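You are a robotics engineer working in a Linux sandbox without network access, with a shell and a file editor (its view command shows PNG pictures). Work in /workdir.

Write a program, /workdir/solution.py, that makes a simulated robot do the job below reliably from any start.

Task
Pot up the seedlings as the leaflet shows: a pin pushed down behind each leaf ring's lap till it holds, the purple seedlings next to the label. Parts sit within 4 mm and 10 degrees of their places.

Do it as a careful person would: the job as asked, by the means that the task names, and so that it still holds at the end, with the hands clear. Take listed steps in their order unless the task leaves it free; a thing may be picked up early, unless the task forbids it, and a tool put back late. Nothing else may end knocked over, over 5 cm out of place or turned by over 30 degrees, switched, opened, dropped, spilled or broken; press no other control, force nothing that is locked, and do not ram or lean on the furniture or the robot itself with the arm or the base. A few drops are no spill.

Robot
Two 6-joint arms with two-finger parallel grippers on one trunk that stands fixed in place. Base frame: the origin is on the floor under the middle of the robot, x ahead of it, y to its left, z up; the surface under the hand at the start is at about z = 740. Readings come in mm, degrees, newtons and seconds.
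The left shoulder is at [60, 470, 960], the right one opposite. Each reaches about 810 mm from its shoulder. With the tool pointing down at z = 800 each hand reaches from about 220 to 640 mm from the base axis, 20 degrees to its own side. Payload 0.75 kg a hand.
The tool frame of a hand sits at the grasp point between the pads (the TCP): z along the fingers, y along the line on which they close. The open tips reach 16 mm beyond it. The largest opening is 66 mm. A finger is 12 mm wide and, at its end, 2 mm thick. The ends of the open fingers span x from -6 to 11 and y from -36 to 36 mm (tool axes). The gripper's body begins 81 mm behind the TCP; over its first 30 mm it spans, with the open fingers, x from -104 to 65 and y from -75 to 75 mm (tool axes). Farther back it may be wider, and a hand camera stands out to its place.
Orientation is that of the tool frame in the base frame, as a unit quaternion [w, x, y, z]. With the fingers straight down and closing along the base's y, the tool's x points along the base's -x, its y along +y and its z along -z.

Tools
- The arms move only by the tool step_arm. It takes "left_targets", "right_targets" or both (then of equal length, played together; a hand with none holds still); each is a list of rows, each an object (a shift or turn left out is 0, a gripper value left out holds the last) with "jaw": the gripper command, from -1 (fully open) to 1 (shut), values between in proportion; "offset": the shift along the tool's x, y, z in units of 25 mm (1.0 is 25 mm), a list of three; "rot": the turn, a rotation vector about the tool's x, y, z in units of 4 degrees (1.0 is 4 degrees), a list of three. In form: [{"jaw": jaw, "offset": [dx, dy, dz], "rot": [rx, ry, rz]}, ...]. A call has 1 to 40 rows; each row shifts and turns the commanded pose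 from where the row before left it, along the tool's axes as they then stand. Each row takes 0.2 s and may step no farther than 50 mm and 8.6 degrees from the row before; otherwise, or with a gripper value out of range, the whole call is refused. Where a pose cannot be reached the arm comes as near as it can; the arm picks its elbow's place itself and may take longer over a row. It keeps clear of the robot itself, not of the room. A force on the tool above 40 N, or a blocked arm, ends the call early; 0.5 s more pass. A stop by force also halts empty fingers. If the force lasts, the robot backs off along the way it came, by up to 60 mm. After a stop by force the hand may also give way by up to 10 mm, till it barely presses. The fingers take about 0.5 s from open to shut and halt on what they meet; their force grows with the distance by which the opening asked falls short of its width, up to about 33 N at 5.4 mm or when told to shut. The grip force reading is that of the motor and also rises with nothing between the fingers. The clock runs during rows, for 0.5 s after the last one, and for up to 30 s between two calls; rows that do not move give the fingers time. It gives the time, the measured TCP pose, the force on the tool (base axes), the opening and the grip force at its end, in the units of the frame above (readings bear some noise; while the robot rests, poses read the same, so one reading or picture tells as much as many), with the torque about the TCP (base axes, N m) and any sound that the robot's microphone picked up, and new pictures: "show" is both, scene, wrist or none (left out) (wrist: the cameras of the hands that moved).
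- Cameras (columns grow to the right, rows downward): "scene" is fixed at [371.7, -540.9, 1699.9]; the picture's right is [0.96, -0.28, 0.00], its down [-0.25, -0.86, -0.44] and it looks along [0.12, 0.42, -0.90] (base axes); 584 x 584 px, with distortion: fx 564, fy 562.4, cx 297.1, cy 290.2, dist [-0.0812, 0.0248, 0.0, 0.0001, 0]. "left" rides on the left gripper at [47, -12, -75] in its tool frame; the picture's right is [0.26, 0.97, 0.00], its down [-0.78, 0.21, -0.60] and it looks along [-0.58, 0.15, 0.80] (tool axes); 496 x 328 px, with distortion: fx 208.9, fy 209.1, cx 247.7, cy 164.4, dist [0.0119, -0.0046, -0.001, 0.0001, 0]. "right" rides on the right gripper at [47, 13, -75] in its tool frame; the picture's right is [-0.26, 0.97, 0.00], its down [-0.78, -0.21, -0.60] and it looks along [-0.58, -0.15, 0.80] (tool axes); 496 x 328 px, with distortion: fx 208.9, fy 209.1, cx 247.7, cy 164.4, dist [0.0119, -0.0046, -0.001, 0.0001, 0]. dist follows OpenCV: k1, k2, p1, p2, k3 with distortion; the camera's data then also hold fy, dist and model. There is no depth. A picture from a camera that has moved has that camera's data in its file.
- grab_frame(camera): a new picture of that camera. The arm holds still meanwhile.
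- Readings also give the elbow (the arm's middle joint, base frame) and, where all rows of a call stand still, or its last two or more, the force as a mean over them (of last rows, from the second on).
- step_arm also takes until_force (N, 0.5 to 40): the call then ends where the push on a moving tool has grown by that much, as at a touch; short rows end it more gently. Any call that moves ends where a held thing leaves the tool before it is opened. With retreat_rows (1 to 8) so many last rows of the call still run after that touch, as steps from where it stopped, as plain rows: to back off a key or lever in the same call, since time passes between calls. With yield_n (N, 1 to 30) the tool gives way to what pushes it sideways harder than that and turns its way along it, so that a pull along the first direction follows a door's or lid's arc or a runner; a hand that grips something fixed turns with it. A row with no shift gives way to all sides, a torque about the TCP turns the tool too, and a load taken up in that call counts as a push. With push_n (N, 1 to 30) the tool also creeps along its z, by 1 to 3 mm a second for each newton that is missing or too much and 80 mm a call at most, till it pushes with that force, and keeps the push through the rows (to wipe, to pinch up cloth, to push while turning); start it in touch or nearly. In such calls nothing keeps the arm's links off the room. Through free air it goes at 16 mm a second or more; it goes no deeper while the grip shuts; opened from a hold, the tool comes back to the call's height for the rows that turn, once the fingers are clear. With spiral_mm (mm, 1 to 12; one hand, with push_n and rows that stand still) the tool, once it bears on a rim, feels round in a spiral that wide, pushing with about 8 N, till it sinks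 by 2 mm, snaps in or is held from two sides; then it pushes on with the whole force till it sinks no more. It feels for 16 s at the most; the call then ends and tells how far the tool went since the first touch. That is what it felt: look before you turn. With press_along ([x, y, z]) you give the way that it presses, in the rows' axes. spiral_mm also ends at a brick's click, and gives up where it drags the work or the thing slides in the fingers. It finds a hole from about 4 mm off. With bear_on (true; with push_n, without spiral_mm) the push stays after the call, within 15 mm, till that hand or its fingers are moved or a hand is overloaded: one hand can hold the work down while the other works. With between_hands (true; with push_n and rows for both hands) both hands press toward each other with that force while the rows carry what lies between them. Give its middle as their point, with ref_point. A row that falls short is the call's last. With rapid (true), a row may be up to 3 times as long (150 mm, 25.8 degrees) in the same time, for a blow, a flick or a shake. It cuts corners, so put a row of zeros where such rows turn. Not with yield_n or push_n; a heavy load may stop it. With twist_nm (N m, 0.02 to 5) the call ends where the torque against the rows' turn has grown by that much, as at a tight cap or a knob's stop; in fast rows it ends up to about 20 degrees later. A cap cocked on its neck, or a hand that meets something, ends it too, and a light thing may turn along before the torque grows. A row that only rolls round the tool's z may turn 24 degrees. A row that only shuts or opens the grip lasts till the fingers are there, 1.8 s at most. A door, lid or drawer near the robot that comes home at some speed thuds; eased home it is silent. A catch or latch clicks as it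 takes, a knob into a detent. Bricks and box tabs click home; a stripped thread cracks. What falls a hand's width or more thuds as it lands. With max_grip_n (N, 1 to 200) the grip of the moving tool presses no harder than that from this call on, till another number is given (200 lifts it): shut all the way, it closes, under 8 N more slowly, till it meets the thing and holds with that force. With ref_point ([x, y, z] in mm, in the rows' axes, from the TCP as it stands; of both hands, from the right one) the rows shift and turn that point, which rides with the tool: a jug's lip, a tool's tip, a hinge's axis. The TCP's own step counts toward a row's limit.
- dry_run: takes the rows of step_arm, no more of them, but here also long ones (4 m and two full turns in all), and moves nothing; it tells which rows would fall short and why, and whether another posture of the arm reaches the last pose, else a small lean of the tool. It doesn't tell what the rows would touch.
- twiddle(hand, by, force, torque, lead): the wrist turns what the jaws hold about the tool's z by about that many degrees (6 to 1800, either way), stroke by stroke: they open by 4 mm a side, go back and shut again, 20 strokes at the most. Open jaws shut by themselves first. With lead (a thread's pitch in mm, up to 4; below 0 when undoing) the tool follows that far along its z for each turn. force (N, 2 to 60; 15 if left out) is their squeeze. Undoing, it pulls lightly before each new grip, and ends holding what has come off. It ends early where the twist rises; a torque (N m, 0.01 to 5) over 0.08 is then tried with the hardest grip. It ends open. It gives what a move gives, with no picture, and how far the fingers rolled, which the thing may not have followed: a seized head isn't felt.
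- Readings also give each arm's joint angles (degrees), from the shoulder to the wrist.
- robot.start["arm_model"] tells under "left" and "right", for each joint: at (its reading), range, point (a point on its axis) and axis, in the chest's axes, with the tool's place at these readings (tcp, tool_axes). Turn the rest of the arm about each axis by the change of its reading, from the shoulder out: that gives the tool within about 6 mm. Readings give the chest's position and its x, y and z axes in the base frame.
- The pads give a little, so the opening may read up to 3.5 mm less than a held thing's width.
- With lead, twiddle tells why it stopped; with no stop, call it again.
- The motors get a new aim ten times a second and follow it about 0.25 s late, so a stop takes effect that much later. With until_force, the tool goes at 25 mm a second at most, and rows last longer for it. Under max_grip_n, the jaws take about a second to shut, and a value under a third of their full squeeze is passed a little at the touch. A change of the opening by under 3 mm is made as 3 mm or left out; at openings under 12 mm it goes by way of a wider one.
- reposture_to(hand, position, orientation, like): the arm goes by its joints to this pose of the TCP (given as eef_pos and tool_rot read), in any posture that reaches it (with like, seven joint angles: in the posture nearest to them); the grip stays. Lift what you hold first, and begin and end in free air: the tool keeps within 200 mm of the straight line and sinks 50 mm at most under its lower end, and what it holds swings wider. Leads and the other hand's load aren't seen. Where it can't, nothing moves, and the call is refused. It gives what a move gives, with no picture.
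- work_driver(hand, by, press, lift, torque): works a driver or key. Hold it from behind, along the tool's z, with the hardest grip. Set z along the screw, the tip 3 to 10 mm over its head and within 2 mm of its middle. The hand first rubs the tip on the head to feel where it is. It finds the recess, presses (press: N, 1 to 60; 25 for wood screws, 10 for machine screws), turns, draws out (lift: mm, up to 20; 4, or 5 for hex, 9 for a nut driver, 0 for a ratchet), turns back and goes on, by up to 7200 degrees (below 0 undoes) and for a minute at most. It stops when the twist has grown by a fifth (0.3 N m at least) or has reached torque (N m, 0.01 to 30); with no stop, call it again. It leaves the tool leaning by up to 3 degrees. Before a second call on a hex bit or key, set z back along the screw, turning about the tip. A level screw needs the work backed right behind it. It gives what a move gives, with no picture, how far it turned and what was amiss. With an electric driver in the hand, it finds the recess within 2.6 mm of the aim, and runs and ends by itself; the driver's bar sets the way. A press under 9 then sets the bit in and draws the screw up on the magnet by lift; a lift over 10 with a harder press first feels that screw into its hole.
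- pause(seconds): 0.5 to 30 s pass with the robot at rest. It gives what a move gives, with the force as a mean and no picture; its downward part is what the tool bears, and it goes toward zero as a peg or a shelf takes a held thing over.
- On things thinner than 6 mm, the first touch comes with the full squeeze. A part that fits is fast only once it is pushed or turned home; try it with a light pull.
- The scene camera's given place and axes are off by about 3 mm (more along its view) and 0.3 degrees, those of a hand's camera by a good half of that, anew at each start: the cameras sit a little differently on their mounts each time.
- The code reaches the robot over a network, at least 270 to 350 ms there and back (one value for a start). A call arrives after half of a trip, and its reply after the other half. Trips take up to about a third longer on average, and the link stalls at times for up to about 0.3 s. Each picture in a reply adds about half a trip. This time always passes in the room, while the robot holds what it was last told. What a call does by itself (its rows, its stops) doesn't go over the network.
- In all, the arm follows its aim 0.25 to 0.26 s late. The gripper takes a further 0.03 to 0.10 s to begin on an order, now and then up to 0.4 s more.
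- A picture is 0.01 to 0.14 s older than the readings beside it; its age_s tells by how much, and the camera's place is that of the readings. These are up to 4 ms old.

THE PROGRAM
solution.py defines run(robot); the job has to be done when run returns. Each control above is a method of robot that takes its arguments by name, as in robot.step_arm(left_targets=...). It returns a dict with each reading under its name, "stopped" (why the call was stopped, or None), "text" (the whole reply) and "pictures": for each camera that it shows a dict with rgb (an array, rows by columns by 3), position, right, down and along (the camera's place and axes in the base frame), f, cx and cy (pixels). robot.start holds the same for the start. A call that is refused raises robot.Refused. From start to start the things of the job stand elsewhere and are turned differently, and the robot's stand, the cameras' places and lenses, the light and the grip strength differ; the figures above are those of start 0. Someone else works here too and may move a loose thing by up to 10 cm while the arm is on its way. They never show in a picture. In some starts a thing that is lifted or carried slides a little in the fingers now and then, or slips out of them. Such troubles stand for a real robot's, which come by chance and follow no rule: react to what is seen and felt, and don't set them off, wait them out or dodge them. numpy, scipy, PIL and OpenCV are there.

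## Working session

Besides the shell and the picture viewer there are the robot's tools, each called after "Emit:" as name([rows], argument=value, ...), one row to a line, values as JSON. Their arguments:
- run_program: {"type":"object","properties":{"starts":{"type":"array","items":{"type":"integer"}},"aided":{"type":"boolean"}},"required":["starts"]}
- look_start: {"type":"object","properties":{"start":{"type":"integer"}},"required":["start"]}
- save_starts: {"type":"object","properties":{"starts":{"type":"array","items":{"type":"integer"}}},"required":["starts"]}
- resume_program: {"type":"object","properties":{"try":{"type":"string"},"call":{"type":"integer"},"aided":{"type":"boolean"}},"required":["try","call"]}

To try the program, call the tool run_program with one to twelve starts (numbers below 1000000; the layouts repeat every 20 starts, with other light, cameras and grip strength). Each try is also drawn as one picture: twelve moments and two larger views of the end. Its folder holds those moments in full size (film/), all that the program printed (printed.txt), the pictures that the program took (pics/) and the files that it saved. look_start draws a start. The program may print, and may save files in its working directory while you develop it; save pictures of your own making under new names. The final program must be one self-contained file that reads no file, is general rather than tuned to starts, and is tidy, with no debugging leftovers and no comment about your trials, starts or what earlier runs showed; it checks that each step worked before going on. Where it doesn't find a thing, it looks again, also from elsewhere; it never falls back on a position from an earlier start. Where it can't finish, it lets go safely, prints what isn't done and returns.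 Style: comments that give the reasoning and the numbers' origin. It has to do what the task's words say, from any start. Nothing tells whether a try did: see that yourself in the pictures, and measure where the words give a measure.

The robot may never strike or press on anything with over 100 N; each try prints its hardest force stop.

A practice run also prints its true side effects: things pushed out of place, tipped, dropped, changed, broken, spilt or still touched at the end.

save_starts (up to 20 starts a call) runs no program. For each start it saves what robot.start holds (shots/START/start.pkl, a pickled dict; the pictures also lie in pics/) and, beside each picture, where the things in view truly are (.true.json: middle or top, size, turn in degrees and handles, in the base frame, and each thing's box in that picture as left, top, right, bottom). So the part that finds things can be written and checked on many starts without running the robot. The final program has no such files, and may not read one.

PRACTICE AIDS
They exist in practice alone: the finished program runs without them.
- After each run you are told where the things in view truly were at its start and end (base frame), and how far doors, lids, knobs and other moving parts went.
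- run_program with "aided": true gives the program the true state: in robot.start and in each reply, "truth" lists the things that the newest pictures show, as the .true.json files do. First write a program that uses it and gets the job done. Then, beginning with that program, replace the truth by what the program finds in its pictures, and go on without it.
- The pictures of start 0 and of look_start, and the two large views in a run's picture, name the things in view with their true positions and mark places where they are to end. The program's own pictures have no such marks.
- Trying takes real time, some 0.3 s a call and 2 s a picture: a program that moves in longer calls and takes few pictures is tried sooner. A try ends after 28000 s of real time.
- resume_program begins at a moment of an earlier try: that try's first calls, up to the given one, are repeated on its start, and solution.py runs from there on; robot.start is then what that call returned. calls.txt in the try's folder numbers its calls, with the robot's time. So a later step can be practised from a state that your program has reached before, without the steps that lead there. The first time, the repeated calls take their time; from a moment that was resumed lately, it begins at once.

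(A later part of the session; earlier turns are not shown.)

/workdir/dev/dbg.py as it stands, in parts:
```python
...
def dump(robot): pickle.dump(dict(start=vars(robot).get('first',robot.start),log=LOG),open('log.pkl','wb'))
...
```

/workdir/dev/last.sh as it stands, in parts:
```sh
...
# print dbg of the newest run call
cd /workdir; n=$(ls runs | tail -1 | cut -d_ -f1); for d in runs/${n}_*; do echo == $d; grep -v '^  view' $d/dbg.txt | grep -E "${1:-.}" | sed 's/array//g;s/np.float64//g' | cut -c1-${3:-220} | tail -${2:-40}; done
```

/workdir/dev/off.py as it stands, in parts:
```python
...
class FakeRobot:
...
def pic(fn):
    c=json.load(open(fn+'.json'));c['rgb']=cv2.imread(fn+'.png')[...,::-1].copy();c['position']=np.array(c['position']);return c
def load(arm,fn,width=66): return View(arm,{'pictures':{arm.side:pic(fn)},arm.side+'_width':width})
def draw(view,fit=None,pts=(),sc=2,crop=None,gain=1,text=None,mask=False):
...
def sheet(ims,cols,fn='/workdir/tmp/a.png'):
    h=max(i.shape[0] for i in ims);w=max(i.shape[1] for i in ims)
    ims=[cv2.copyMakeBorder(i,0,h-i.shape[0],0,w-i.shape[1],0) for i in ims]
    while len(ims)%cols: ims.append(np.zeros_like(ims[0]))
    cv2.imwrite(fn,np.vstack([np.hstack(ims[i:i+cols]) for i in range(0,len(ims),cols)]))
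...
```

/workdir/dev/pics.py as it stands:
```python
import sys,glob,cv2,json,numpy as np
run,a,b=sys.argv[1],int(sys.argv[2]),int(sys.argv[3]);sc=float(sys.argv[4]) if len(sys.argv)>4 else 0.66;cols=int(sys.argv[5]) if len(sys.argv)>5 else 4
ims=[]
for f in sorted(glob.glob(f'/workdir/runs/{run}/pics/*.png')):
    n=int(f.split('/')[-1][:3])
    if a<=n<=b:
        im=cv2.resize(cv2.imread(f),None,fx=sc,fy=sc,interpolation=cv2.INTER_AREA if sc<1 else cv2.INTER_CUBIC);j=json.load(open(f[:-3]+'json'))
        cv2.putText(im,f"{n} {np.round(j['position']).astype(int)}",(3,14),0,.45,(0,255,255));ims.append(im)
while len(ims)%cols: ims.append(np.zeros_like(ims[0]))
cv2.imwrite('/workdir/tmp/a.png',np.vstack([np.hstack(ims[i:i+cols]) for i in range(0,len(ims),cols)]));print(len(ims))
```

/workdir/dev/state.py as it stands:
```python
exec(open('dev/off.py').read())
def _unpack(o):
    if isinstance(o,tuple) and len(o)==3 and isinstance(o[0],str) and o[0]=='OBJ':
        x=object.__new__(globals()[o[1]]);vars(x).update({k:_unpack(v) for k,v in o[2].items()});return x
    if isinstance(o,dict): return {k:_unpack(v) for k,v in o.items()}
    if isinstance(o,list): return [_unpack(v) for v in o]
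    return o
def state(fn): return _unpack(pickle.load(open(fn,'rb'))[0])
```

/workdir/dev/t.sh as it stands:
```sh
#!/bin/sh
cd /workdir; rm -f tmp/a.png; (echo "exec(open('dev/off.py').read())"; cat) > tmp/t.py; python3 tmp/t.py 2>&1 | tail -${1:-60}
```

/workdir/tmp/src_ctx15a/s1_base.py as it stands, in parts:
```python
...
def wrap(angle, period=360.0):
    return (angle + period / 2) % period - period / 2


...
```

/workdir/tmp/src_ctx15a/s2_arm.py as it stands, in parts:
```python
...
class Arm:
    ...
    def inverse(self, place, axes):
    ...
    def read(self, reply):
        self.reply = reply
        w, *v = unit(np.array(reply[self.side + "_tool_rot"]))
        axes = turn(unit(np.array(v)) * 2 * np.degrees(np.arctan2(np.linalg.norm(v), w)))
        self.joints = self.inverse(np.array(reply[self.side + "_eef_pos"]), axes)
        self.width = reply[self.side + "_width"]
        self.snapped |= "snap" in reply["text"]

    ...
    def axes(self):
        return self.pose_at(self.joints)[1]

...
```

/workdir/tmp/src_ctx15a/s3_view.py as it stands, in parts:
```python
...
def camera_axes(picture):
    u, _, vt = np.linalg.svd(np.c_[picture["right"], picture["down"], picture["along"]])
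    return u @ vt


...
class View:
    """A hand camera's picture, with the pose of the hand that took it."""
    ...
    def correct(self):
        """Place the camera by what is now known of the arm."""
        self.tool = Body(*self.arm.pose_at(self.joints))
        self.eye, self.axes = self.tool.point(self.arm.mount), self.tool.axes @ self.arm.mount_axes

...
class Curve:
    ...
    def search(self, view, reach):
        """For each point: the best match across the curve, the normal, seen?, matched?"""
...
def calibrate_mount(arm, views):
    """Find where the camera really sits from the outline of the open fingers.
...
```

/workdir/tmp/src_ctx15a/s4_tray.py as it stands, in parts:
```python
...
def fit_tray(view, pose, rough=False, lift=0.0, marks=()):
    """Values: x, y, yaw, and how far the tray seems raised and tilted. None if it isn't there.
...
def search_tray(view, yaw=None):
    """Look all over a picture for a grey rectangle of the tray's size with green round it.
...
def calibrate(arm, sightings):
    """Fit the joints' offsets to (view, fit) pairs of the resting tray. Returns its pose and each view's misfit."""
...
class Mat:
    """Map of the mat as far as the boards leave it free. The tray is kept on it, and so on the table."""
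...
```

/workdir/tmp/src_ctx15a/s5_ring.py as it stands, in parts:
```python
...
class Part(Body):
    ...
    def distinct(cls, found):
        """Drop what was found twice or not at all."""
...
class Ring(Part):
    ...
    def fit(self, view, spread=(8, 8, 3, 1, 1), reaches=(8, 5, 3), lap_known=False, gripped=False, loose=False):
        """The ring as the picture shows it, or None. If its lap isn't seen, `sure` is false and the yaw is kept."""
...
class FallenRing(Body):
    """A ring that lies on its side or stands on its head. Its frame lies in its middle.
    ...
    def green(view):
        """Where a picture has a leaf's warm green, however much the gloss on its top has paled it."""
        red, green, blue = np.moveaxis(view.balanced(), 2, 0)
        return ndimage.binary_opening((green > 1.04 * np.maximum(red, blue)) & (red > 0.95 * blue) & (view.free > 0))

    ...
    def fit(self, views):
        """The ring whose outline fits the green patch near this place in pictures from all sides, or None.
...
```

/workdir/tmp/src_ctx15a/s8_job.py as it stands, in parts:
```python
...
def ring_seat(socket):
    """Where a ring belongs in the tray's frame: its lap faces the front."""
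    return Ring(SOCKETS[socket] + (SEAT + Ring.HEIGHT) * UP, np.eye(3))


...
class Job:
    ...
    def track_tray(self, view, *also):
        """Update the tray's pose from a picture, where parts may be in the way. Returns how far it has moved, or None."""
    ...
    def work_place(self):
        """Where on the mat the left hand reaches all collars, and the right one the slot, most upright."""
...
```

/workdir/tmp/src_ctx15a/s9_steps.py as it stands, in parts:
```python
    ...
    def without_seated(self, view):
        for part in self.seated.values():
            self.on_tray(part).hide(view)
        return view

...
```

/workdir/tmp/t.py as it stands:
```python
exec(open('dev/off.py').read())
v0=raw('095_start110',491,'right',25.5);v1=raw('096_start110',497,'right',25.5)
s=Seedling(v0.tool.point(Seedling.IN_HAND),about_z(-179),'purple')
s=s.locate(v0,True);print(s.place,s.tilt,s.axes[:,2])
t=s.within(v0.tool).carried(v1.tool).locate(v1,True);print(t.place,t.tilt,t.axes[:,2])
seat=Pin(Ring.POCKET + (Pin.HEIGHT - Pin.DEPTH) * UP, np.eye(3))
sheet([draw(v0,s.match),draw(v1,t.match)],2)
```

View /workdir/tmp/a.png

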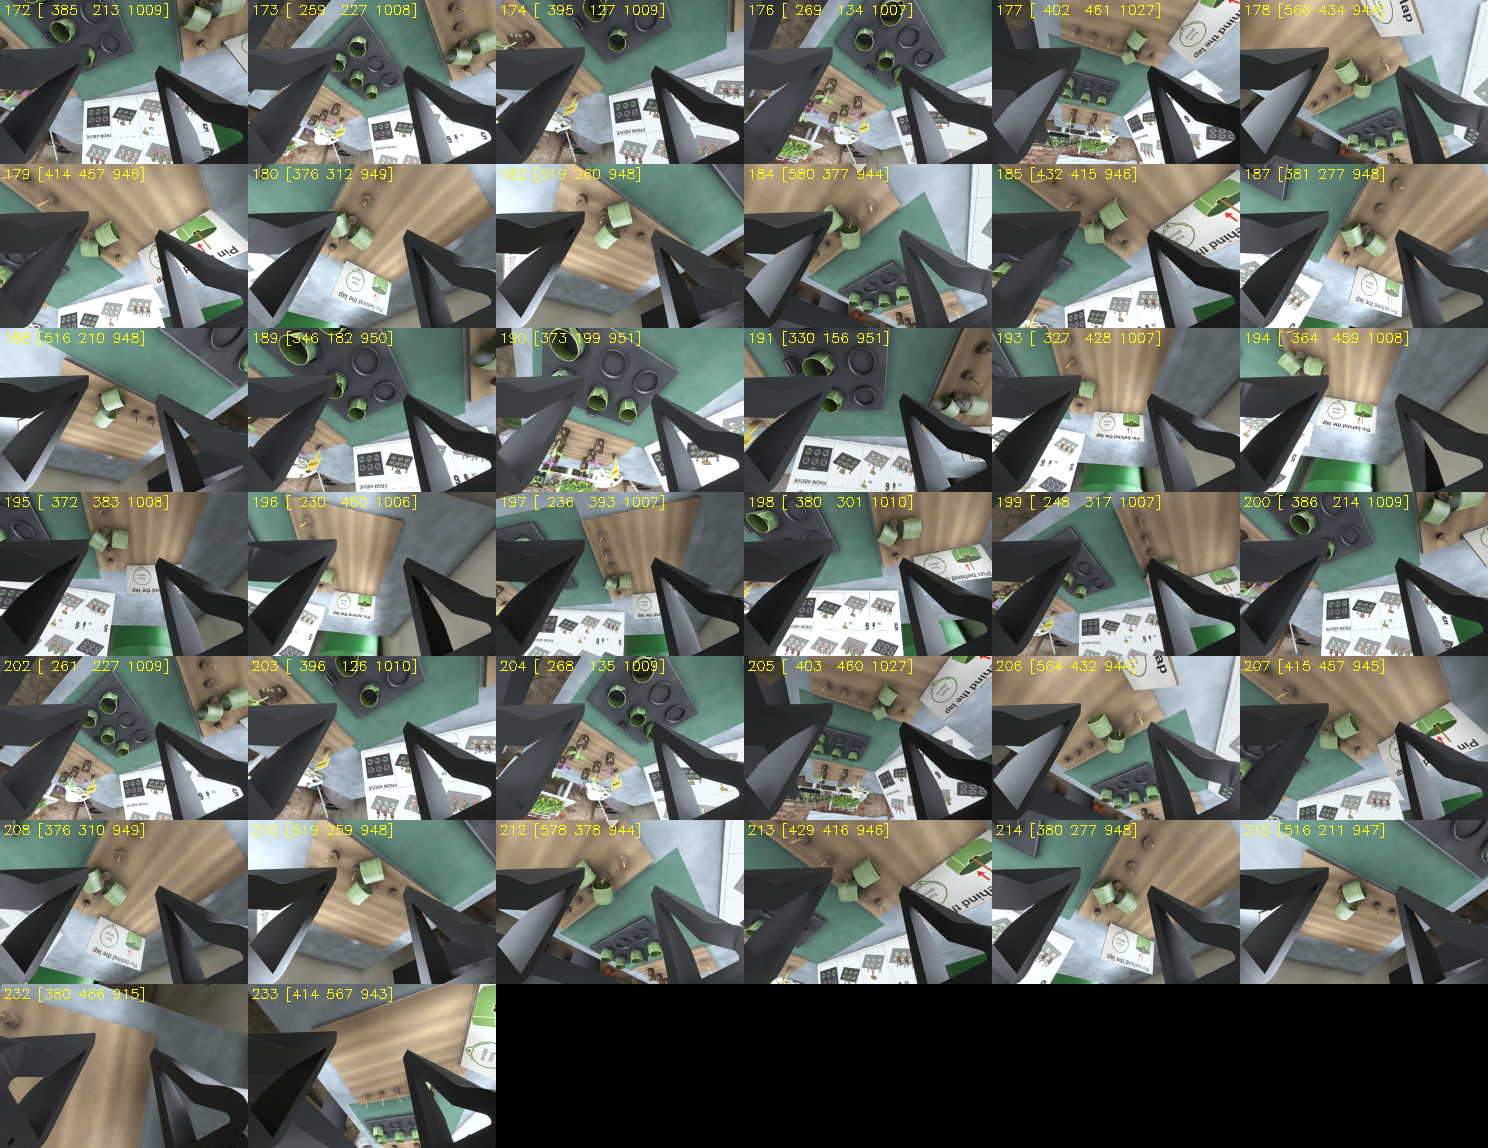

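```bash
cd /workdir && for r in runs/06[2-9]* runs/07*; do [ -f $r/dbg.txt ] && grep -v "^  view\|^ trim\|bear" $r/dbg.txt | grep -B1 -A2 "STOP.*left the tool" | sed 's/array//g;s/np.float64//g' | cut -c1-190 | sed "s/^/${r#runs/} /" | grep -v -- "--$"; done | head -70
```

```text
063_start63 [-1.2  0.9  0.8] [ 6.8 -3.  -3.4] [-0.22, -0.15, -0.01] 2.0 [([537.0, 208.0, 770.0], 0), ([443.0, 302.0, 786.0], 0)]
063_start63  STOP left stopped in row 1 (left hand): the held thing left the tool; the commanded pose is now the  [534.4 212.7 802.1] 0.0 19.7
063_start63 [-2.   1.1  1.1] [-3.7  3.1 -0.5] [-0.08, -0.11, 0.0] 0.0 [([445.0, 300.0, 786.0], 0)]
063_start63 [-3.5  1.9  1.4] [-5.1  2.9 -0.2] [-0.08, -0.07, 0.0] 0.0 [([445.0, 300.0, 786.0], 0)]
065_start60 TURN seen (np.True_, (-179.7))
065_start60  STOP left stopped in row 3 (left hand): the held thing left the tool; the commanded pose is now the  [427.8   52.22 790.24] 33.1 5.3
065_start60 track_tray (1.1, ([ 426.9,   80.2, -179.4]))
065_start60 check ('seedling', 1, (([  1.3,  25.6, 795.4]), -6.8, 0.2), 'true', ([428.0, 57.0, 795.0], 175.0, 0), 'tray', [([429.0, 82.0, 757.0], -179.0)])
065_start60 TURN seen (np.True_, (179.7))
065_start60  STOP left stopped in row 4 (left hand): the held thing left the tool; the commanded pose is now the  [497.47  53.86 789.  ] 33.5 5.8
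065_start60 track_tray (1.6, ([ 427. ,   80.6, -179.4]))
065_start60 check ('seedling', 2, (([-70.8,  24.6, 795.3]), 0.1, 0.3), 'true', ([500.0, 59.0, 795.0], -178.0, 0), 'tray', [([429.0, 82.0, 757.0], -179.0)])
065_start60 TURN seen (np.True_, (178.6))
065_start60  STOP left stopped in row 4 (left hand): the held thing left the tool; the commanded pose is now the  [357.49 119.53 789.66] 33.4 6.0
065_start60 track_tray (1.0, ([ 427. ,   80.1, -179.3]))
065_start60 check ('seedling', 3, (([ 70.4, -44.4, 794.9]), -4.9, 0.3), 'true', ([358.0, 126.0, 795.0], 177.0, 0), 'tray', [([429.0, 82.0, 757.0], -179.0)])
065_start60 TURN seen (np.True_, (-178.6))
065_start60  STOP left stopped in row 4 (left hand): the held thing left the tool; the commanded pose is now the  [426.34 121.42 789.26] 37.1 7.3
065_start60 track_tray (0.6, ([ 426.9,   80.5, -179.3]))
065_start60 check ('seedling', 4, (([  0. , -44.9, 795.7]), 0.0, 0.4), 'true', ([428.0, 127.0, 795.0], -178.0, 0), 'tray', [([429.0, 82.0, 757.0], -179.0)])
066_start74 find ('ring', None, (([463.1, 360.5, 785.6]), -99.2, 0.8), 5)
066_start74  STOP left stopped in row 5 (left hand): the held thing left the tool; the commanded pose is now the  [467.93 362.06 783.11] 35.0 2.1
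066_start74 take ('ring', 'at', (([464.7, 360.7, 783.3]), -98.7, 0.0), 'true', ([462.0, 361.0, 765.0], -98.0, 0), 'lean 0', 'w', 34.9)
066_start74 carry (([4.5, 0.1, 0. ]), ([ 0. ,  0.4, -1.1]), 'sh 0.97', 'w', 34.9)
066_start74 find ('ring', None, (([481.2, 435.5, 786.1]), -43.9, 0.4), 4)
066_start74  STOP left stopped in row 4 (left hand): the held thing left the tool; the commanded pose is now the  [483.7  440.34 782.91] 35.0 2.1
066_start74 take ('ring', 'at', (([481.9, 436.3, 783.3]), -43.7, 0.0), 'true', ([483.0, 435.0, 766.0], -42.0, 0), 'lean 0', 'w', 34.7)
066_start74 carry (([ 3.9,  0.1, -0.1]), ([-0. ,  1. , -1.8]), 'sh 0.97', 'w', 34.7)
066_start74 find ('ring', None, (([542.5, 341.1, 786. ]), -68.8, 0.8), 3)
066_start74  STOP left stopped in row 5 (left hand): the held thing left the tool; the commanded pose is now the  [546.38 343.89 784.48] 35.0 0.8
066_start74 take ('ring', 'at', (([544.8, 341.3, 783.2]), -68.5, 0.0), 'true', ([543.0, 342.0, 767.0], -67.0, 0), 'lean 6', 'w', 35.0)
066_start74 carry (([3.7, 0. , 2.5]), ([-1.3, -0.4, -2.1]), 'sh 0.96', 'w', 35.0)
066_start74 find ('ring', None, (([401.9, 455.5, 784.4]), -0.0, 0.8), 2)
066_start74  STOP left stopped in row 4 (left hand): the held thing left the tool; the commanded pose is now the  [405.1  457.22 783.39] 34.7 1.0
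066_start74 take ('ring', 'at', (([401.5, 455. , 783.4]), -88.6, 0.0), 'true', ([399.0, 456.0, 765.0], -88.0, 0), 'lean 0', 'w', 34.7)
066_start74 carry (([3.9, 0. , 0.2]), ([ 0.5,  0.3, -0.6]), 'sh 0.97', 'w', 34.7)
066_start74 find ('ring', None, (([560.8, 415.7, 786.4]), -124.8, 1.3), 1)
066_start74  STOP left stopped in row 6 (left hand): the held thing left the tool; the commanded pose is now the  [566.82 418.1  782.94] 34.7 1.2
066_start74 take ('ring', 'at', (([563.4, 418.1, 783.5]), -123.5, 0.0), 'true', ([561.0, 420.0, 765.0], -122.0, 0), 'lean 1', 'w', 34.7)
066_start74 carry (([4.2, 0.1, 0.1]), ([ 0.3,  0.4, -0.8]), 'sh 0.95', 'w', 34.7)
066_start74 find ('ring', None, (([381.6, 379.4, 785.5]), -142.3, 0.9), 1)
066_start74  STOP left stopped in row 5 (left hand): the held thing left the tool; the commanded pose is now the  [387.95 377.92 783.99] 35.0 2.3
066_start74 take ('ring', 'at', (([384.5, 378.7, 783.4]), -143.4, 0.0), 'true', ([384.0, 381.0, 765.0], -142.0, 0), 'lean 1', 'w', 34.7)
066_start74 carry (([4.6, 0.1, 0.6]), ([ 0.4,  0.5, -1. ]), 'sh 0.97', 'w', 34.7)
066_start75 track_tray (0.3, ([ 386.1,   70.2, -178.8]))
066_start75  STOP left stopped in row 4 (left hand): the held thing left the tool; the commanded pose is now the  [318.68  41.89 786.45] 35.0 1.4
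066_start75 INCOLLAR (0.6, ([-0.02, -0.07, -1.  ]), ([-0.8,  0.2, -0.1])) ([316.0, 50.0, 772.0], -178.0, 1)
066_start75 check ('ring', 0, (([ 69.5,  24.3, 788.8]), -0.2, 0.5), 'true', ([317.0, 51.0, 771.0], -178.0, 0), 'tray', [([386.0, 74.0, 757.0], -178.0)])
066_start75 find ('ring', None, (([491.3, 343.3, 785.6]), -57.6, 0.9), 3)
066_start75  STOP left stopped in row 5 (left hand): the held thing left the tool; the commanded pose is now the  [497.61 344.58 782.74] 34.9 0.8
066_start75 take ('ring', 'at', (([496.3, 340.5, 783.7]), -55.4, 0.0), 'true', ([490.0, 344.0, 766.0], -55.0, 0), 'lean 4', 'w', 34.9)
066_start75 carry (([ 4.4,  0. , -1.5]), ([ 0.4,  0.2, -0.9]), 'sh 0.97', 'w', 34.9)
066_start75 find ('ring', None, (([327.9, 423.9, 784. ]), -76.0, 0.5), 2)
066_start75  STOP left stopped in row 4 (left hand): the held thing left the tool; the commanded pose is now the  [334.51 422.93 784.21] 35.0 1.6
066_start75 take ('ring', 'at', (([331.4, 420.6, 784.1]), -75.3, 0.0), 'true', ([325.0, 422.0, 765.0], -75.0, 0), 'lean 0', 'w', 34.9)
066_start75 carry (([ 3.8, -0.1,  0.5]), ([0.5, 0.3, 0.2]), 'sh 0.99', 'w', 34.9)
066_start75 find ('ring', None, (([493.4, 421.2, 784.2]), -112.2, 1.2), 1)
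066_start75  STOP left stopped in row 4 (left hand): the held thing left the tool; the commanded pose is now the  [501.05 419.05 784.22] 34.9 1.1
066_start75 take ('ring', 'at', (([497. , 419.1, 784.3]), -110.7, 0.0), 'true', ([489.0, 424.0, 766.0], -110.0, 0), 'lean 0', 'w', 34.9)
066_start75 carry (([ 3.6, -0.1,  0.2]), ([ 0.2,  0. , -0.7]), 'sh 0.94', 'w', 34.9)
066_start75 find ('ring', None, (([328.3, 344.1, 786.1]), -130.1, 0.2), 1)
066_start75  STOP left stopped in row 4 (left hand): the held thing left the tool; the commanded pose is now the  [334.47 342.15 784.76] 34.9 1.5
066_start75 take ('ring', 'at', (([330.5, 342.2, 783.5]), -130.1, 0.0), 'true', ([325.0, 349.0, 765.0], -129.0, 0), 'lean 0', 'w', 34.7)
066_start75 carry (([ 4. , -0. ,  1.3]), ([ 0.7,  0.1, -1.3]), 'sh 0.97', 'w', 34.7)
066_start76 find ('ring', None, (([501.7, 334.2, 784. ]), -87.4, 1.2), 4)
066_start76  STOP left stopped in row 5 (left hand): the held thing left the tool; the commanded pose is now the  [506.35 334.85 781.41] 35.0 1.5
066_start76 take ('ring', 'at', (([503.1, 332.6, 781.4]), -86.7, 0.0), 'true', ([502.0, 330.0, 765.0], -86.0, 0), 'lean 0', 'w', 35.0)
066_start76 carry (([ 4.2,  0. , -0.3]), ([ 0.1,  0.1, -0.7]), 'sh 0.95', 'w', 35.0)
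066_start76 find ('ring', None, (([504.3, 411.5, 783.7]), -31.1, 0.5), 3)
066_start76  STOP left stopped in row 5 (left hand): the held thing left the tool; the commanded pose is now the  [505.77 413.44 781.17] 35.8 0.0
```

```bash
cd /workdir && python3 - <<'E'
import re,glob,collections,numpy as np
D=collections.defaultdict(list)
for f in sorted(glob.glob('runs/07[09]*/dbg.txt')+glob.glob('runs/06[26]*/dbg.txt')):
    name=None
    for l in open(f):
        l=l.replace('array','').replace('np.float64','')
        if l.startswith('take ('): name=l.split("'")[1];w=l.split("'w',")[1].strip(' )\n')
        elif l.startswith('carry (') and name:
            v=[float(x) for x in re.findall(r'-?\d+\.?\d*',l)[:6]];D[name].append(v+[float(w)]);name=None
np.set_printoptions(precision=1,suppress=True,linewidth=150)
for k,v in D.items():
    v=np.array(v);print(k,len(v));print(np.percentile(v,[0,1,3,10,50,90,97,99,100],axis=0).T)
E
```

```text
ring 179
[[  0.9   2.4   2.8   3.1   3.7   4.6   5.2   5.6   6.5]
 [-17.9 -17.7 -17.7 -17.6   0.    0.1   0.2   0.2   0.3]
 [ -3.2  -2.6  -1.5  -0.7   0.8   9.5  10.1  10.7  10.9]
 [ -1.9  -1.1  -1.   -0.4   0.2   0.8   1.2   1.4   1.6]
 [ -1.1  -0.6  -0.6  -0.4   0.3   0.9   1.4   1.6   2.3]
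 [ -7.9  -6.4  -3.6  -2.5  -0.9   0.6   2.7   4.2   5.2]
 [  1.3   1.4   1.4   1.5  34.7  35.   35.1  35.3  35.3]]
pin 171
[[ 2.5  2.7  2.8  3.3  4.1  5.1  5.6  5.9  6.5]
 [-0.7 -0.5 -0.4 -0.3  0.3  0.6  0.9  1.1  3. ]
 [ 5.1  5.3  5.8  6.2  7.2  8.2  8.6  8.9 10. ]
 [-2.  -1.6 -0.8  0.1  0.8  1.6  2.1  2.4  2.6]
 [-9.  -2.9 -0.8  1.8  4.1  5.8  6.6  6.8  8.9]
 [-0.3 -0.2 -0.2 -0.1  0.1  0.3  0.4  0.4  0.5]
 [ 1.   1.   1.   1.1  1.6  2.2  2.2  2.3  2.3]]
seedling 312
[[ 0.8  1.5  2.4  2.8  3.8  5.1  5.6  5.9  6.4]
 [-0.7 -0.7 -0.6 -0.5 -0.2  0.2  0.3  0.4  0.4]
 [ 3.5  3.8  4.3  4.9  6.3  7.9  8.7  9.3  9.7]
 [-2.9 -2.  -1.6 -0.9 -0.1  0.8  1.2  1.6  2.2]
 [-2.7 -2.3 -2.1 -1.5 -0.3  1.4  1.9  2.2  2.9]
 [-5.4 -4.3 -2.8 -0.8  0.   0.6  0.9  1.2  5.2]
 [25.2 25.2 25.2 25.5 26.3 27.  27.2 27.4 27.6]]
label 26
[[-6.8 -6.6 -6.1 -4.7  1.5  4.1  4.2  4.5  4.6]
 [-0.6 -0.6 -0.5 -0.2  0.   0.3  0.5  0.5  0.5]
 [-7.4 -7.3 -7.  -6.8 -4.2 -0.3  2.1  2.8  3.1]
 [-0.8 -0.7 -0.6 -0.2  0.6  1.4  1.9  2.   2. ]
 [-0.9 -0.9 -0.8 -0.7  0.1  0.8  0.9  1.2  1.4]
 [-0.3 -0.3 -0.3 -0.2  0.1  0.5  0.8  1.3  1.5]
 [55.4 55.4 55.4 55.4 55.7 55.8 55.9 55.9 55.9]]
```

```bash
cd /workdir && for r in runs/070* runs/079*; do grep -v "^  view\|bear" $r/dbg.txt | grep -B4 "carry TROUBLE the ring is no longer" | sed 's/array//g;s/np.float64//g;s/(left hand): the held thing left the tool; the commanded pose is now the//' | cut -c1-170 | grep -v "^find\|^##" | sed "s/^/${r#runs/} /" | grep -v -- "--$"; done | head -50; for r in 062 064 065 066 067 068 069 070; do f=$(ls -d runs/$r* | head -1); echo $r $(ls -d runs/$r* | wc -l) $(grep -A8 "^class Ring" $f/solution.py | grep "GRIP\|IN_HAND" | tr -s ' ' | cut -c1-170); done
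```

```text
070_start84  trim [ 0.6  -0.83 -0.28] -> [ 0.6  -0.83 -0.28] 0.0s
070_start84  STOP left stopped in row 4   [423.5  432.37 783.7 ] 35.3 1.8
070_start84 take ('ring', 'at', (([423.1, 428.1, 783.4]), -35.4, 0.0), 'true', ([425.0, 426.0, 766.0], -35.0, 0), 'lean 0', 'w', 35.0)
070_start84 carry TROUBLE the ring is no longer in the hand
070_start85  trim [-0.34  0.14 -1.3 ] -> [-0.34  0.14 -1.3 ] 0.0s
070_start85  STOP left stopped in row 4   [468.   465.04 785.62] 36.0 2.7
070_start85  STOP left stopped in row 1   [469.3  464.94 786.  ] 36.0 0.3
070_start85 take ('ring', 'at', (([469. , 462. , 784.4]), -30.3, 0.0), 'true', ([471.0, 464.0, 765.0], -29.0, 0), 'lean 0', 'w', 35.4)
070_start85 carry TROUBLE the ring is no longer in the hand
070_start85  trim [0.11 0.18 0.51] -> [0.11 0.18 0.51] 0.0s
070_start85  STOP left stopped in row 7   [554.69 385.89 784.33] 35.0 0.1
070_start85 take ('ring', 'at', (([551.4, 383.5, 784.2]), -55.2, 0.0), 'true', ([552.0, 386.0, 765.0], -54.0, 0), 'lean 4', 'w', 35.0)
070_start85 carry TROUBLE the ring is no longer in the hand
070_start87  trim [-0.23 -1.35 -0.3 ] -> [-0.86 -0.14 -0.01] 1.6s
070_start87  STOP left stopped in row 5   [375.99 435.15 783.12] 33.1 17.6
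070_start87 take ('ring', 'at', (([372.8, 435.9, 783.2]), -127.8, 0.0), 'true', ([367.0, 438.0, 765.0], -127.0, 0), 'lean 0', 'w', 35.3)
070_start87 carry TROUBLE the ring is no longer in the hand
070_start89  trim [ 0.87 -0.15  0.46] -> [ 0.87 -0.15  0.46] 0.0s
070_start89  STOP left stopped in row 4   [321.58 487.02 782.21] 43.8 2.3
070_start89 take ('ring', 'at', (([319.8, 484.1, 782.4]), -73.6, 0.0), 'true', ([321.0, 481.0, 765.0], -73.0, 0), 'lean 0', 'w', 32.6)
070_start89 carry TROUBLE the ring is no longer in the hand
070_start91  trim [0.32 0.79 0.44] -> [0.32 0.79 0.44] 0.0s
070_start91  STOP left stopped in row 6   [414.93 283.39 784.16] 35.3 0.1
070_start91 take ('ring', 'at', (([412.5, 282.3, 784.5]), -86.2, 0.0), 'true', ([408.0, 288.0, 765.0], -84.0, 0), 'lean 0', 'w', 37.8)
070_start91 carry TROUBLE the ring is no longer in the hand
079_start90  trim [-1.41  0.32 -0.64] -> [ 0.12 -0.28 -0.63] 1.6s
079_start90 take ('ring', 'at', (([361. , 387.1, 782. ]), -35.7, 0.0), 'true', ([365.0, 379.0, 765.0], -36.0, 0), 'lean 0', 'w', 1.5)
079_start90  STOP left stopped in row 17  [415.44 240.55 861.54] 0.0 22.7
079_start90 carry TROUBLE the ring is no longer in the hand
079_start97  trim [ 0.44 -0.61 -0.6 ] -> [ 0.44 -0.61 -0.6 ] 0.0s
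079_start97 take ('ring', 'at', (([396.8, 429.9, 785. ]), -26.4, 0.0), 'true', ([393.0, 429.0, 765.0], -25.0, 0), 'lean 0', 'w', 1.6)
079_start97  STOP left stopped in row 12  [439.12 349.71 857.31] 0.0 26.1
079_start97 carry TROUBLE the ring is no longer in the hand
062 10 IN_HAND = np.array([3.5, 0.0, 0.0]) # the tips reach 15 mm down its wall, and stay above the collar OPENING, GRIP, CARRY = 58.0, (34.8, 4), 842.0 # that is about 1.5 N; squashed by 6 mm, the leaf stays bent
064 1 IN_HAND = np.array([3.5, 0.0, 0.0]) # the tips reach 15 mm down its wall, and stay above the collar OPENING, GRIP, CARRY = 58.0, (34.8, 4), 842.0 # that is about 1.5 N; squashed by 6 mm, the leaf stays bent
065 1 IN_HAND = np.array([3.5, 0.0, 0.0]) # the tips reach 15 mm down its wall, and stay above the collar OPENING, GRIP, CARRY = 58.0, (34.8, 4), 842.0 # that is about 1.5 N; squashed by 6 mm, the leaf stays bent
066 10 IN_HAND = np.array([3.5, 0.0, 0.0]) # the tips reach 15 mm down its wall, and stay above the collar OPENING, GRIP, CARRY = 58.0, (34.8, 4), 842.0 # that is about 1.5 N; squashed by 6 mm, the leaf stays bent
067 1 IN_HAND = np.array([3.5, 0.0, 0.0]) # the tips reach 15 mm down its wall, and stay above the collar OPENING, GRIP, CARRY = 58.0, (34.8, 4), 842.0 # that is about 1.5 N; squashed by 6 mm, the leaf stays bent
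068 1 IN_HAND = np.array([3.5, 0.0, 0.0]) # the tips reach 15 mm down its wall, and stay above the collar OPENING, GRIP, CARRY = 58.0, (34.8, 4), 842.0 # that is about 1.5 N; squashed by 6 mm, the leaf stays bent
069 1 IN_HAND = np.array([3.5, 0.0, 0.0]) # the tips reach 15 mm down its wall, and stay above the collar OPENING, GRIP, CARRY = 58.0, (34.8, 4), 842.0 # that is about 1.5 N; squashed by 6 mm, the leaf stays bent
070 10 IN_HAND = np.array([3.5, 0.0, 0.0]) # the tips reach 15 mm down its wall, and stay above the collar OPENING, GRIP, CARRY = 58.0, (34.8, 4), 842.0 # that is about 1.5 N; squashed by 6 mm, the leaf stays bent
```

```bash
cd /workdir && python3 dev/pics.py 099_start128 99 222 0.5 6
```

```text
48
```

View /workdir/tmp/a.png

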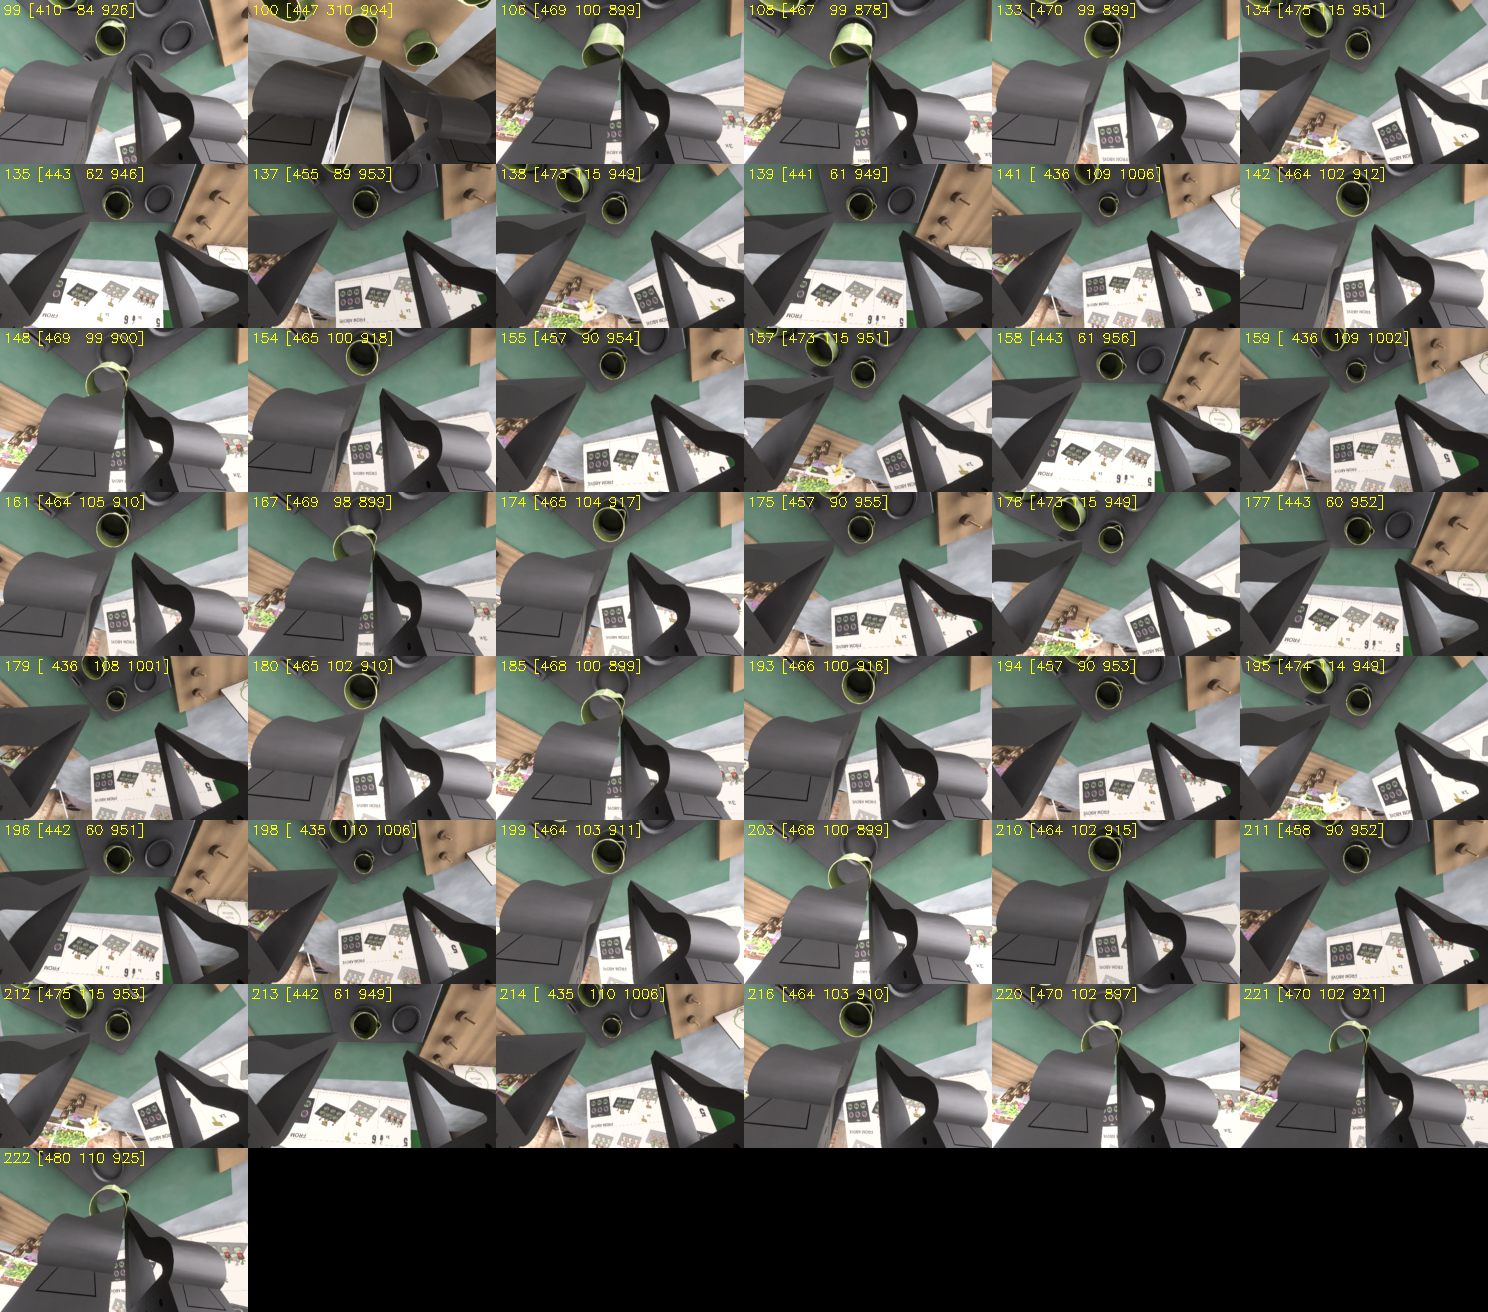

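Emit:
save_starts(starts=[128,129])

```text
shots/128: start.pkl, pics/000_scene.true.json, pics/000_right.true.json, pics/000_left.true.json
shots/129: start.pkl, pics/000_scene.true.json, pics/000_right.true.json, pics/000_left.true.json
```

```bash
cd /workdir && cat dev/e31.py; grep -n "def calibrate_mount" -A32 src/s3*.py; grep -n "class Body" -A48 src/s1*.py; grep -n "def silhouette" -A14 src/s3*.py
```

```text
UNTIL=None
KEY={'ring':'ring','pin':'pin','seedling':'seedl','label':'label'}
def _sh(self,a,r):
    arm=a[0];r=arm.source;return (arm.held.NAME,'at',B(r),'true',tru(arm,KEY[r.NAME],r.place),'lean %.0f'%tilt_of(-arm.axes[:,2]),'w',arm.width)
trace(Job,'take',_sh)
trace(Job,'carry',lambda s,a,r:(a[0].held.place.round(1),turn_of(a[0].held.axes.T@a[0].axes.T@a[1].axes).round(1),'sh %.2f'%a[0].held.match.share if hasattr(a[0].held,'match') else '','w',a[0].width))
trace(Job,'track_tray',lambda s,a,r:(None if r is None else round(r,1),s.tray.round(1)))
trace(Job,'check',lambda s,a,r:(a[1].NAME,a[2],B(s.seated[a[1].NAME,a[2]]),'true',tru(a[0],KEY[a[1].NAME],s.on_tray(a[1]).place),'tray',[(t['centre'],t['yaw']) for t in things(a[0].reply,'tray')]))
trace(Job,'relay_place',lambda s,a,r:B(r))
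trace(Job,'find',lambda s,a,r:(r.NAME,r.colour,B(r),len(s.loose)))
trace(Arm,"press",lambda s,a,r:(s.snapped,(s.point(a[0])-a[1]).round(1)))
trace(Arm,"ease",lambda s,a,r:(s.point(a[0])-a[1]).round(1))
trace(Job,'see_board')
_fs=fit_slot
def fit_slot(v,t):
    r=_fs(v,t);log('slot',t,None if r is None else r-t);return r
trace(Job,'see_ring',lambda s,a,r:r and (B(r),r.sure,'tip in ring',r.local(a[0].arm.point(a[0].arm.held.foot)).round(1)))
_be=Arm.bear
def _bear(self,in_tool,target,load):
    _be(self,in_tool,target,load);log('  bear z %.1f load %.1f'%(self.point(in_tool)[2],load),(self.point(in_tool)-target).round(1),'lag %.1f'%((self.command-self.joints-self.lead(self.joints,1))[1]/self.give(in_tool)[1]),'F',self.force[2],'w',self.width)
Arm.bear=_bear
logtrims()
for _n in ('tray',*KEY):
    def _mk(name,f):
        def wrapper(self,k):
            log('##',name,k,'t=%.0f'%max(self.left.reply['time'],self.right.reply['time']))
            try: f(self,k)
            except Trouble as e: log('FAILED',name,k,e);raise
            if not any(n==name for n,_ in self.undone()):
                pass
                if name==UNTIL: raise Done()
        return wrapper
    setattr(Job,'seat_'+_n,_mk(_n,getattr(Job,'seat_'+_n)))
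class Done(Exception): pass
def AX(r): return r and (r.place.round(1),'axis',round(float(wrap(bearing(r.axes[:,2]),180))),'tilt %.1f'%r.tilt)
def lying(arm): return [(t['centre'],wrap(t['yaw']-90,180),t['tilt']) for t in things(arm.reply,'ring') if t['tilt']>20]
trace(FallenRing,'fit',lambda s,a,r:(s.place.round(),AX(r),lying(J[0].left)));J=[]
trace(Job,'stand_ring_up',lambda s,a,r:r and (B(r),tru(a[0],'ring',r.place)))
_jw=Arm.jaws
def _jaws(self,o,*a,**k):
    _jw(self,o,*a,**k);log('  jaws',round(o,1),'->',self.width,self.reply[self.side+'_grip_force'],'at',self.place.round(0),'lean %.0f'%tilt_of(-self.axes[:,2]))
    if 30<o<55: self.look();log('   rings',[(t['centre'],t['yaw'],t['tilt']) for t in things(self.reply,'ring') if apart(t['centre'],self.place)<50])
Arm.jaws=_jaws
def relay(j,rng):
    arm=j.left
    for _ in range(1000):
        p=np.array([rng.uniform(300,560),rng.uniform(60,380),0])
        if not j.over_tray(p,28) and 300<apart(p,arm.shoulder)<560 and ((p-at(j.board_pose,0))@about_z(j.board_pose[2]))[0]<80 and min(apart(p,h) for h in placed(HOLDERS,j.board_pose))>45: break
    on_board=(np.abs((p-at(j.board_pose,0))@about_z(j.board_pose[2]))[:2]<BOARD_HALF+10).all()
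    p[2]=j.board+22-8*(not on_board);L=lying(arm)
    if L and L[0][2]<135:
        c=at(L[0][0][:2]+OFF[0],L[0][0][2]+1);axes=attitude(arm.facing(c)+wrap(L[0][1]-arm.facing(c),180));H=FallenRing.IN_HAND;arm.opening=54
        if L[0][0][2]>767: return
        arm.travel(c+40*UP,axes,870);arm.bring(H,c,axes,1.5)
        with squeezing(arm):
            axes=attitude(arm.facing(p)+rng.uniform(-160,160))
            arm.travel(p+30*UP,axes,870);arm.bring(H,p,axes,3,4)
        arm.jaws(54);arm.move(arm.place+60*UP);arm.opening=OPEN
    look_at(arm,at(p,TABLE),0,5,935);log('LAID at',p,lying(arm))
    arm.lost_at=None;j.loose=[]
OFF=[0]
def topple(j):
    arm=j.left;ring=j.on_tray(j.seated.pop(('ring',5)))
    j.see_tray(arm);OFF[0]=j.tray[:2]-things(arm.reply,'tray')[0]['centre'][:2]
    j.take(arm,ring,ring)
    s=at(placed([-70,20,0],j.board_pose),j.board+40);axes=attitude(arm.facing(s),-52)
    arm.travel(s+20*UP,attitude(arm.facing(s),-40),860);arm.move(s,axes);arm.held=None;arm.jaws(16);arm.move(arm.place+40*UP,attitude(arm.facing(s),-35));arm.opening=OPEN
    look_at(arm,at(s,TABLE),0,5,935);log('toppled',lying(arm))
def run(robot):
    j=restore(robot);J.append(j);j.goal=j.tray.copy();rng=np.random.default_rng(SEED+int(robot.start['time']))
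    try:
        j.board_pose=j.see_board(j.left)
        for n in range(N):
            log('#### round',n);topple(j);relay(j,rng)
            for k in range(4):
                try: j.seat_ring(5);break
                except Trouble as e: j.failures['ring',5]+=1
            else: break
            j.failures.clear()
        park(j.left)
    except Trouble as e: log('TROUBLE',e)
    finally: dump(robot)
SEED,N=2,3
243:def calibrate_mount(arm, views):
244-    """Find where the camera really sits from the outline of the open fingers.
245-
246-    It is off by a few millimetres, more than a pin allows. The fingers may be darker or
247-    brighter than the ground, but only they keep their colour from view to view.
248-    """
249-    view = views[0]
250-    change = np.hypot(np.std([v.warmth for v in views], 0), np.std([v.greenness for v in views], 0))
251-
252-    def model(offset):
253-        return [Curve(view.tool.point(line(a, b, count) * [1, sign, 1] - offset), change,
254-                      "rise" if sign > 0 else "fall", 2.5, view.whole)
255-                for sign in (-1, 1) for a, b, count in zip(FINGER, FINGER[1:], (24, 8, 24))]
256-
257-    guesses = itertools.product(np.arange(-5, 5.1), np.arange(-5, 5.1), np.arange(-7.5, 7.6, 2.5))
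258-    guess = max(guesses, key=lambda offset: strength(view, model(np.array(offset))))
259-    fit = Fit(view, model, guess, [3, 3, 3], (3, 2.5, 2))
260-    if fit.share < 0.7:
261-        raise Trouble(f"the {arm.side} camera does not show the fingers clearly")
262-    arm.mount = arm.mount + fit.values
263-    for view in views:
264-        view.correct()
265-
266-
114:class Body:
115-    """Where a thing is: the origin and axes of its own frame, in the base frame."""
116-
117-    def __init__(self, place, axes):
118-        self.place, self.axes = np.asarray(place, float), axes
119-
120-    def put(self, place, axes):
121-        """The same thing somewhere else."""
122-        other = copy.copy(self)
123-        other.place, other.axes = np.asarray(place, float), axes
124-        return other
125-
126-    def point(self, points):
127-        return self.place + np.asarray(points, float) @ self.axes.T
128-
129-    def local(self, points):
130-        return (np.asarray(points, float) - self.place) @ self.axes
131-
132-    def moved(self, values):
133-        """Shifted by three values and turned about its origin by three more."""
134-        return self.put(self.place + values[:3], turn([values[3], values[4], 0]) @ about_z(values[5]) @ self.axes)
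135-
136-    def raised(self, by):
137-        return self.put(self.place + by * UP, self.axes)
138-
139-    def upright(self, twist=0.0):
140-        return self.put(self.place, about_z(self.yaw + twist))
141-
142-    def within(self, frame):
143-        """The same body in the frame of another one."""
144-        return self.put(frame.local(self.place), frame.axes.T @ self.axes)
145-
146-    def carried(self, frame):
147-        """A body that is given in the frame of another one, in the base frame."""
148-        return self.put(frame.point(self.place), frame.axes @ self.axes)
149-
150-    def hand_pose(self, held):
151-        """Where the hand is when the thing that it holds as `held` is here."""
152-        axes = self.axes @ held.axes.T
153-        return self.place - axes @ held.place, axes
154-
155-    @property
156-    def yaw(self):
157-        return bearing(self.axes[:, 0])
158-
159-    @property
160-    def tilt(self):
161-        return tilt_of(self.axes[:, 2])
162-
75:    def silhouette(self, points, margin=0):
76-        """Mask of the convex body that the points span."""
77-        mask = np.zeros(self.light.shape, np.uint8)
78-        hull = cv2.convexHull(np.round(self.project(points)).astype(np.int32))
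79-        cv2.fillConvexPoly(mask, hull, 1)
80-        if margin:
81-            cv2.polylines(mask, [hull], True, 1, 2 * margin)
82-        return mask > 0
83-
84-    def hide(self, points, margin=2):
85-        """Leave a body that is in the way out of all that is measured from now on."""
86-        self.free[self.silhouette(points, margin)] = 0
87-
88-    def grey(self, image):
89-        """What a colour measure reads on grey in this light: the fingers are grey."""
```

```bash
cd /workdir && cat >> dev/off.py <<'E'
def view_with(arm,run,n,width=66):
    c=pic(f'/workdir/runs/{run}/pics/{n:03d}_{arm.side}');axes=camera_axes(c)@arm.mount_axes.T
    arm.joints=arm.inverse(c['position']-axes@arm.mount0,axes);arm.width=width;arm.reply={'pictures':{arm.side:c}};v=View(arm);v.n=n;return v
def rebuilt(run):
    """a Job calibrated from a clean run's first pictures"""
    st=int(run.split('start')[1]);start=pickle.load(open(f'/workdir/shots/{st}/start.pkl','rb'));j=Job(FakeRobot(start));A=[]
    for arm in j.right,j.left:
        arm.mount0=arm.mount.copy()
        N=sorted(int(f.split('/')[-1][:3]) for f in glob.glob(f'/workdir/runs/{run}/pics/*_{arm.side}.png'))[1:10]
        V=[view_with(arm,run,n) for n in N];tray=search_tray(V[0]).values[:3];calibrate_mount(arm,V)
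        for _ in range(2):
            S=[]
            for v in V[:7]:
                v.correct();f=fit_tray(v,tray,rough=True) or search_tray(v)
                if f: f.values[2]=tray[2]+wrap(f.values[2]-tray[2]);S.append((v,f));tray,m=calibrate(arm,S)
        [v.correct() for v in V];A+=V
    j.tray=tray;j.mat=Mat(A,tray);j.goal=j.work_place();return j,start
def _pack(o):
    if isinstance(o,(Job,Arm,Mat,Body)): return ('OBJ',type(o).__name__,{k:_pack(v) for k,v in vars(o).items() if k not in('robot','match','reply','view')})
    if isinstance(o,dict): return {k:_pack(v) for k,v in o.items()}
    if isinstance(o,list): return [_pack(v) for v in o]
    return o
E
dev/t.sh <<'E'
for run,n,k in ('099_start129',173,4),('099_start128',141,2):
    j,start=rebuilt(run);j.tray=j.goal.copy()
    for s in range(k): j.seated['ring',s]=ring_seat(s)
    print(j.track_tray(view_with(j.left,run,n)),j.tray,j.left.error)
    pickle.dump((_pack(j),0,start),open(f'tmp/{run}.pk','wb'))
E
dev/t.sh <<'E'
exec(open('dev/state.py').read().split('\n',1)[1])
run='099_start129';j=state(f'tmp/{run}.pk');V=lambda n:view_with(j.left,run,n)
P=Part.distinct(p for n in (163,164,165,166,168,169,170,171,172,173,174,176) for p in FallenRing.search(j.without_seated(V(n))));print([p.place for p in P])
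ims=[]
for p,N in zip(P,((178,179,180,182),(184,185,187,188))):
    S=[j.without_seated(V(n)) for n in N];r=p.fit(S);print(r and (r.place,r.tilt))
    for v in S:
        g=FallenRing.green(v);v.rgb[g&~ndimage.binary_erosion(g)]=255,0,0
        ims.append(draw(v,pts=[p.place],sc=2,crop=(130,70,320,260)))
sheet(ims,4)
E
```

```text
17.189011950095857 [ 388.01   91.72 -178.23] [-0.21  0.17  0.09  2.29 -1.26 -2.85 -6.09 -1.33 -0.05]
4.024164987516621 [ 430.14   72.25 -178.78] [-0.31  0.41 -0.05  1.29 -0.61  2.86 -2.12  0.47  2.8 ]
[array([472.43, 364.91, 767.  ]), array([482.65, 320.41, 767.  ]), array([554.65, 500.41, 767.  ])]
None
None
```

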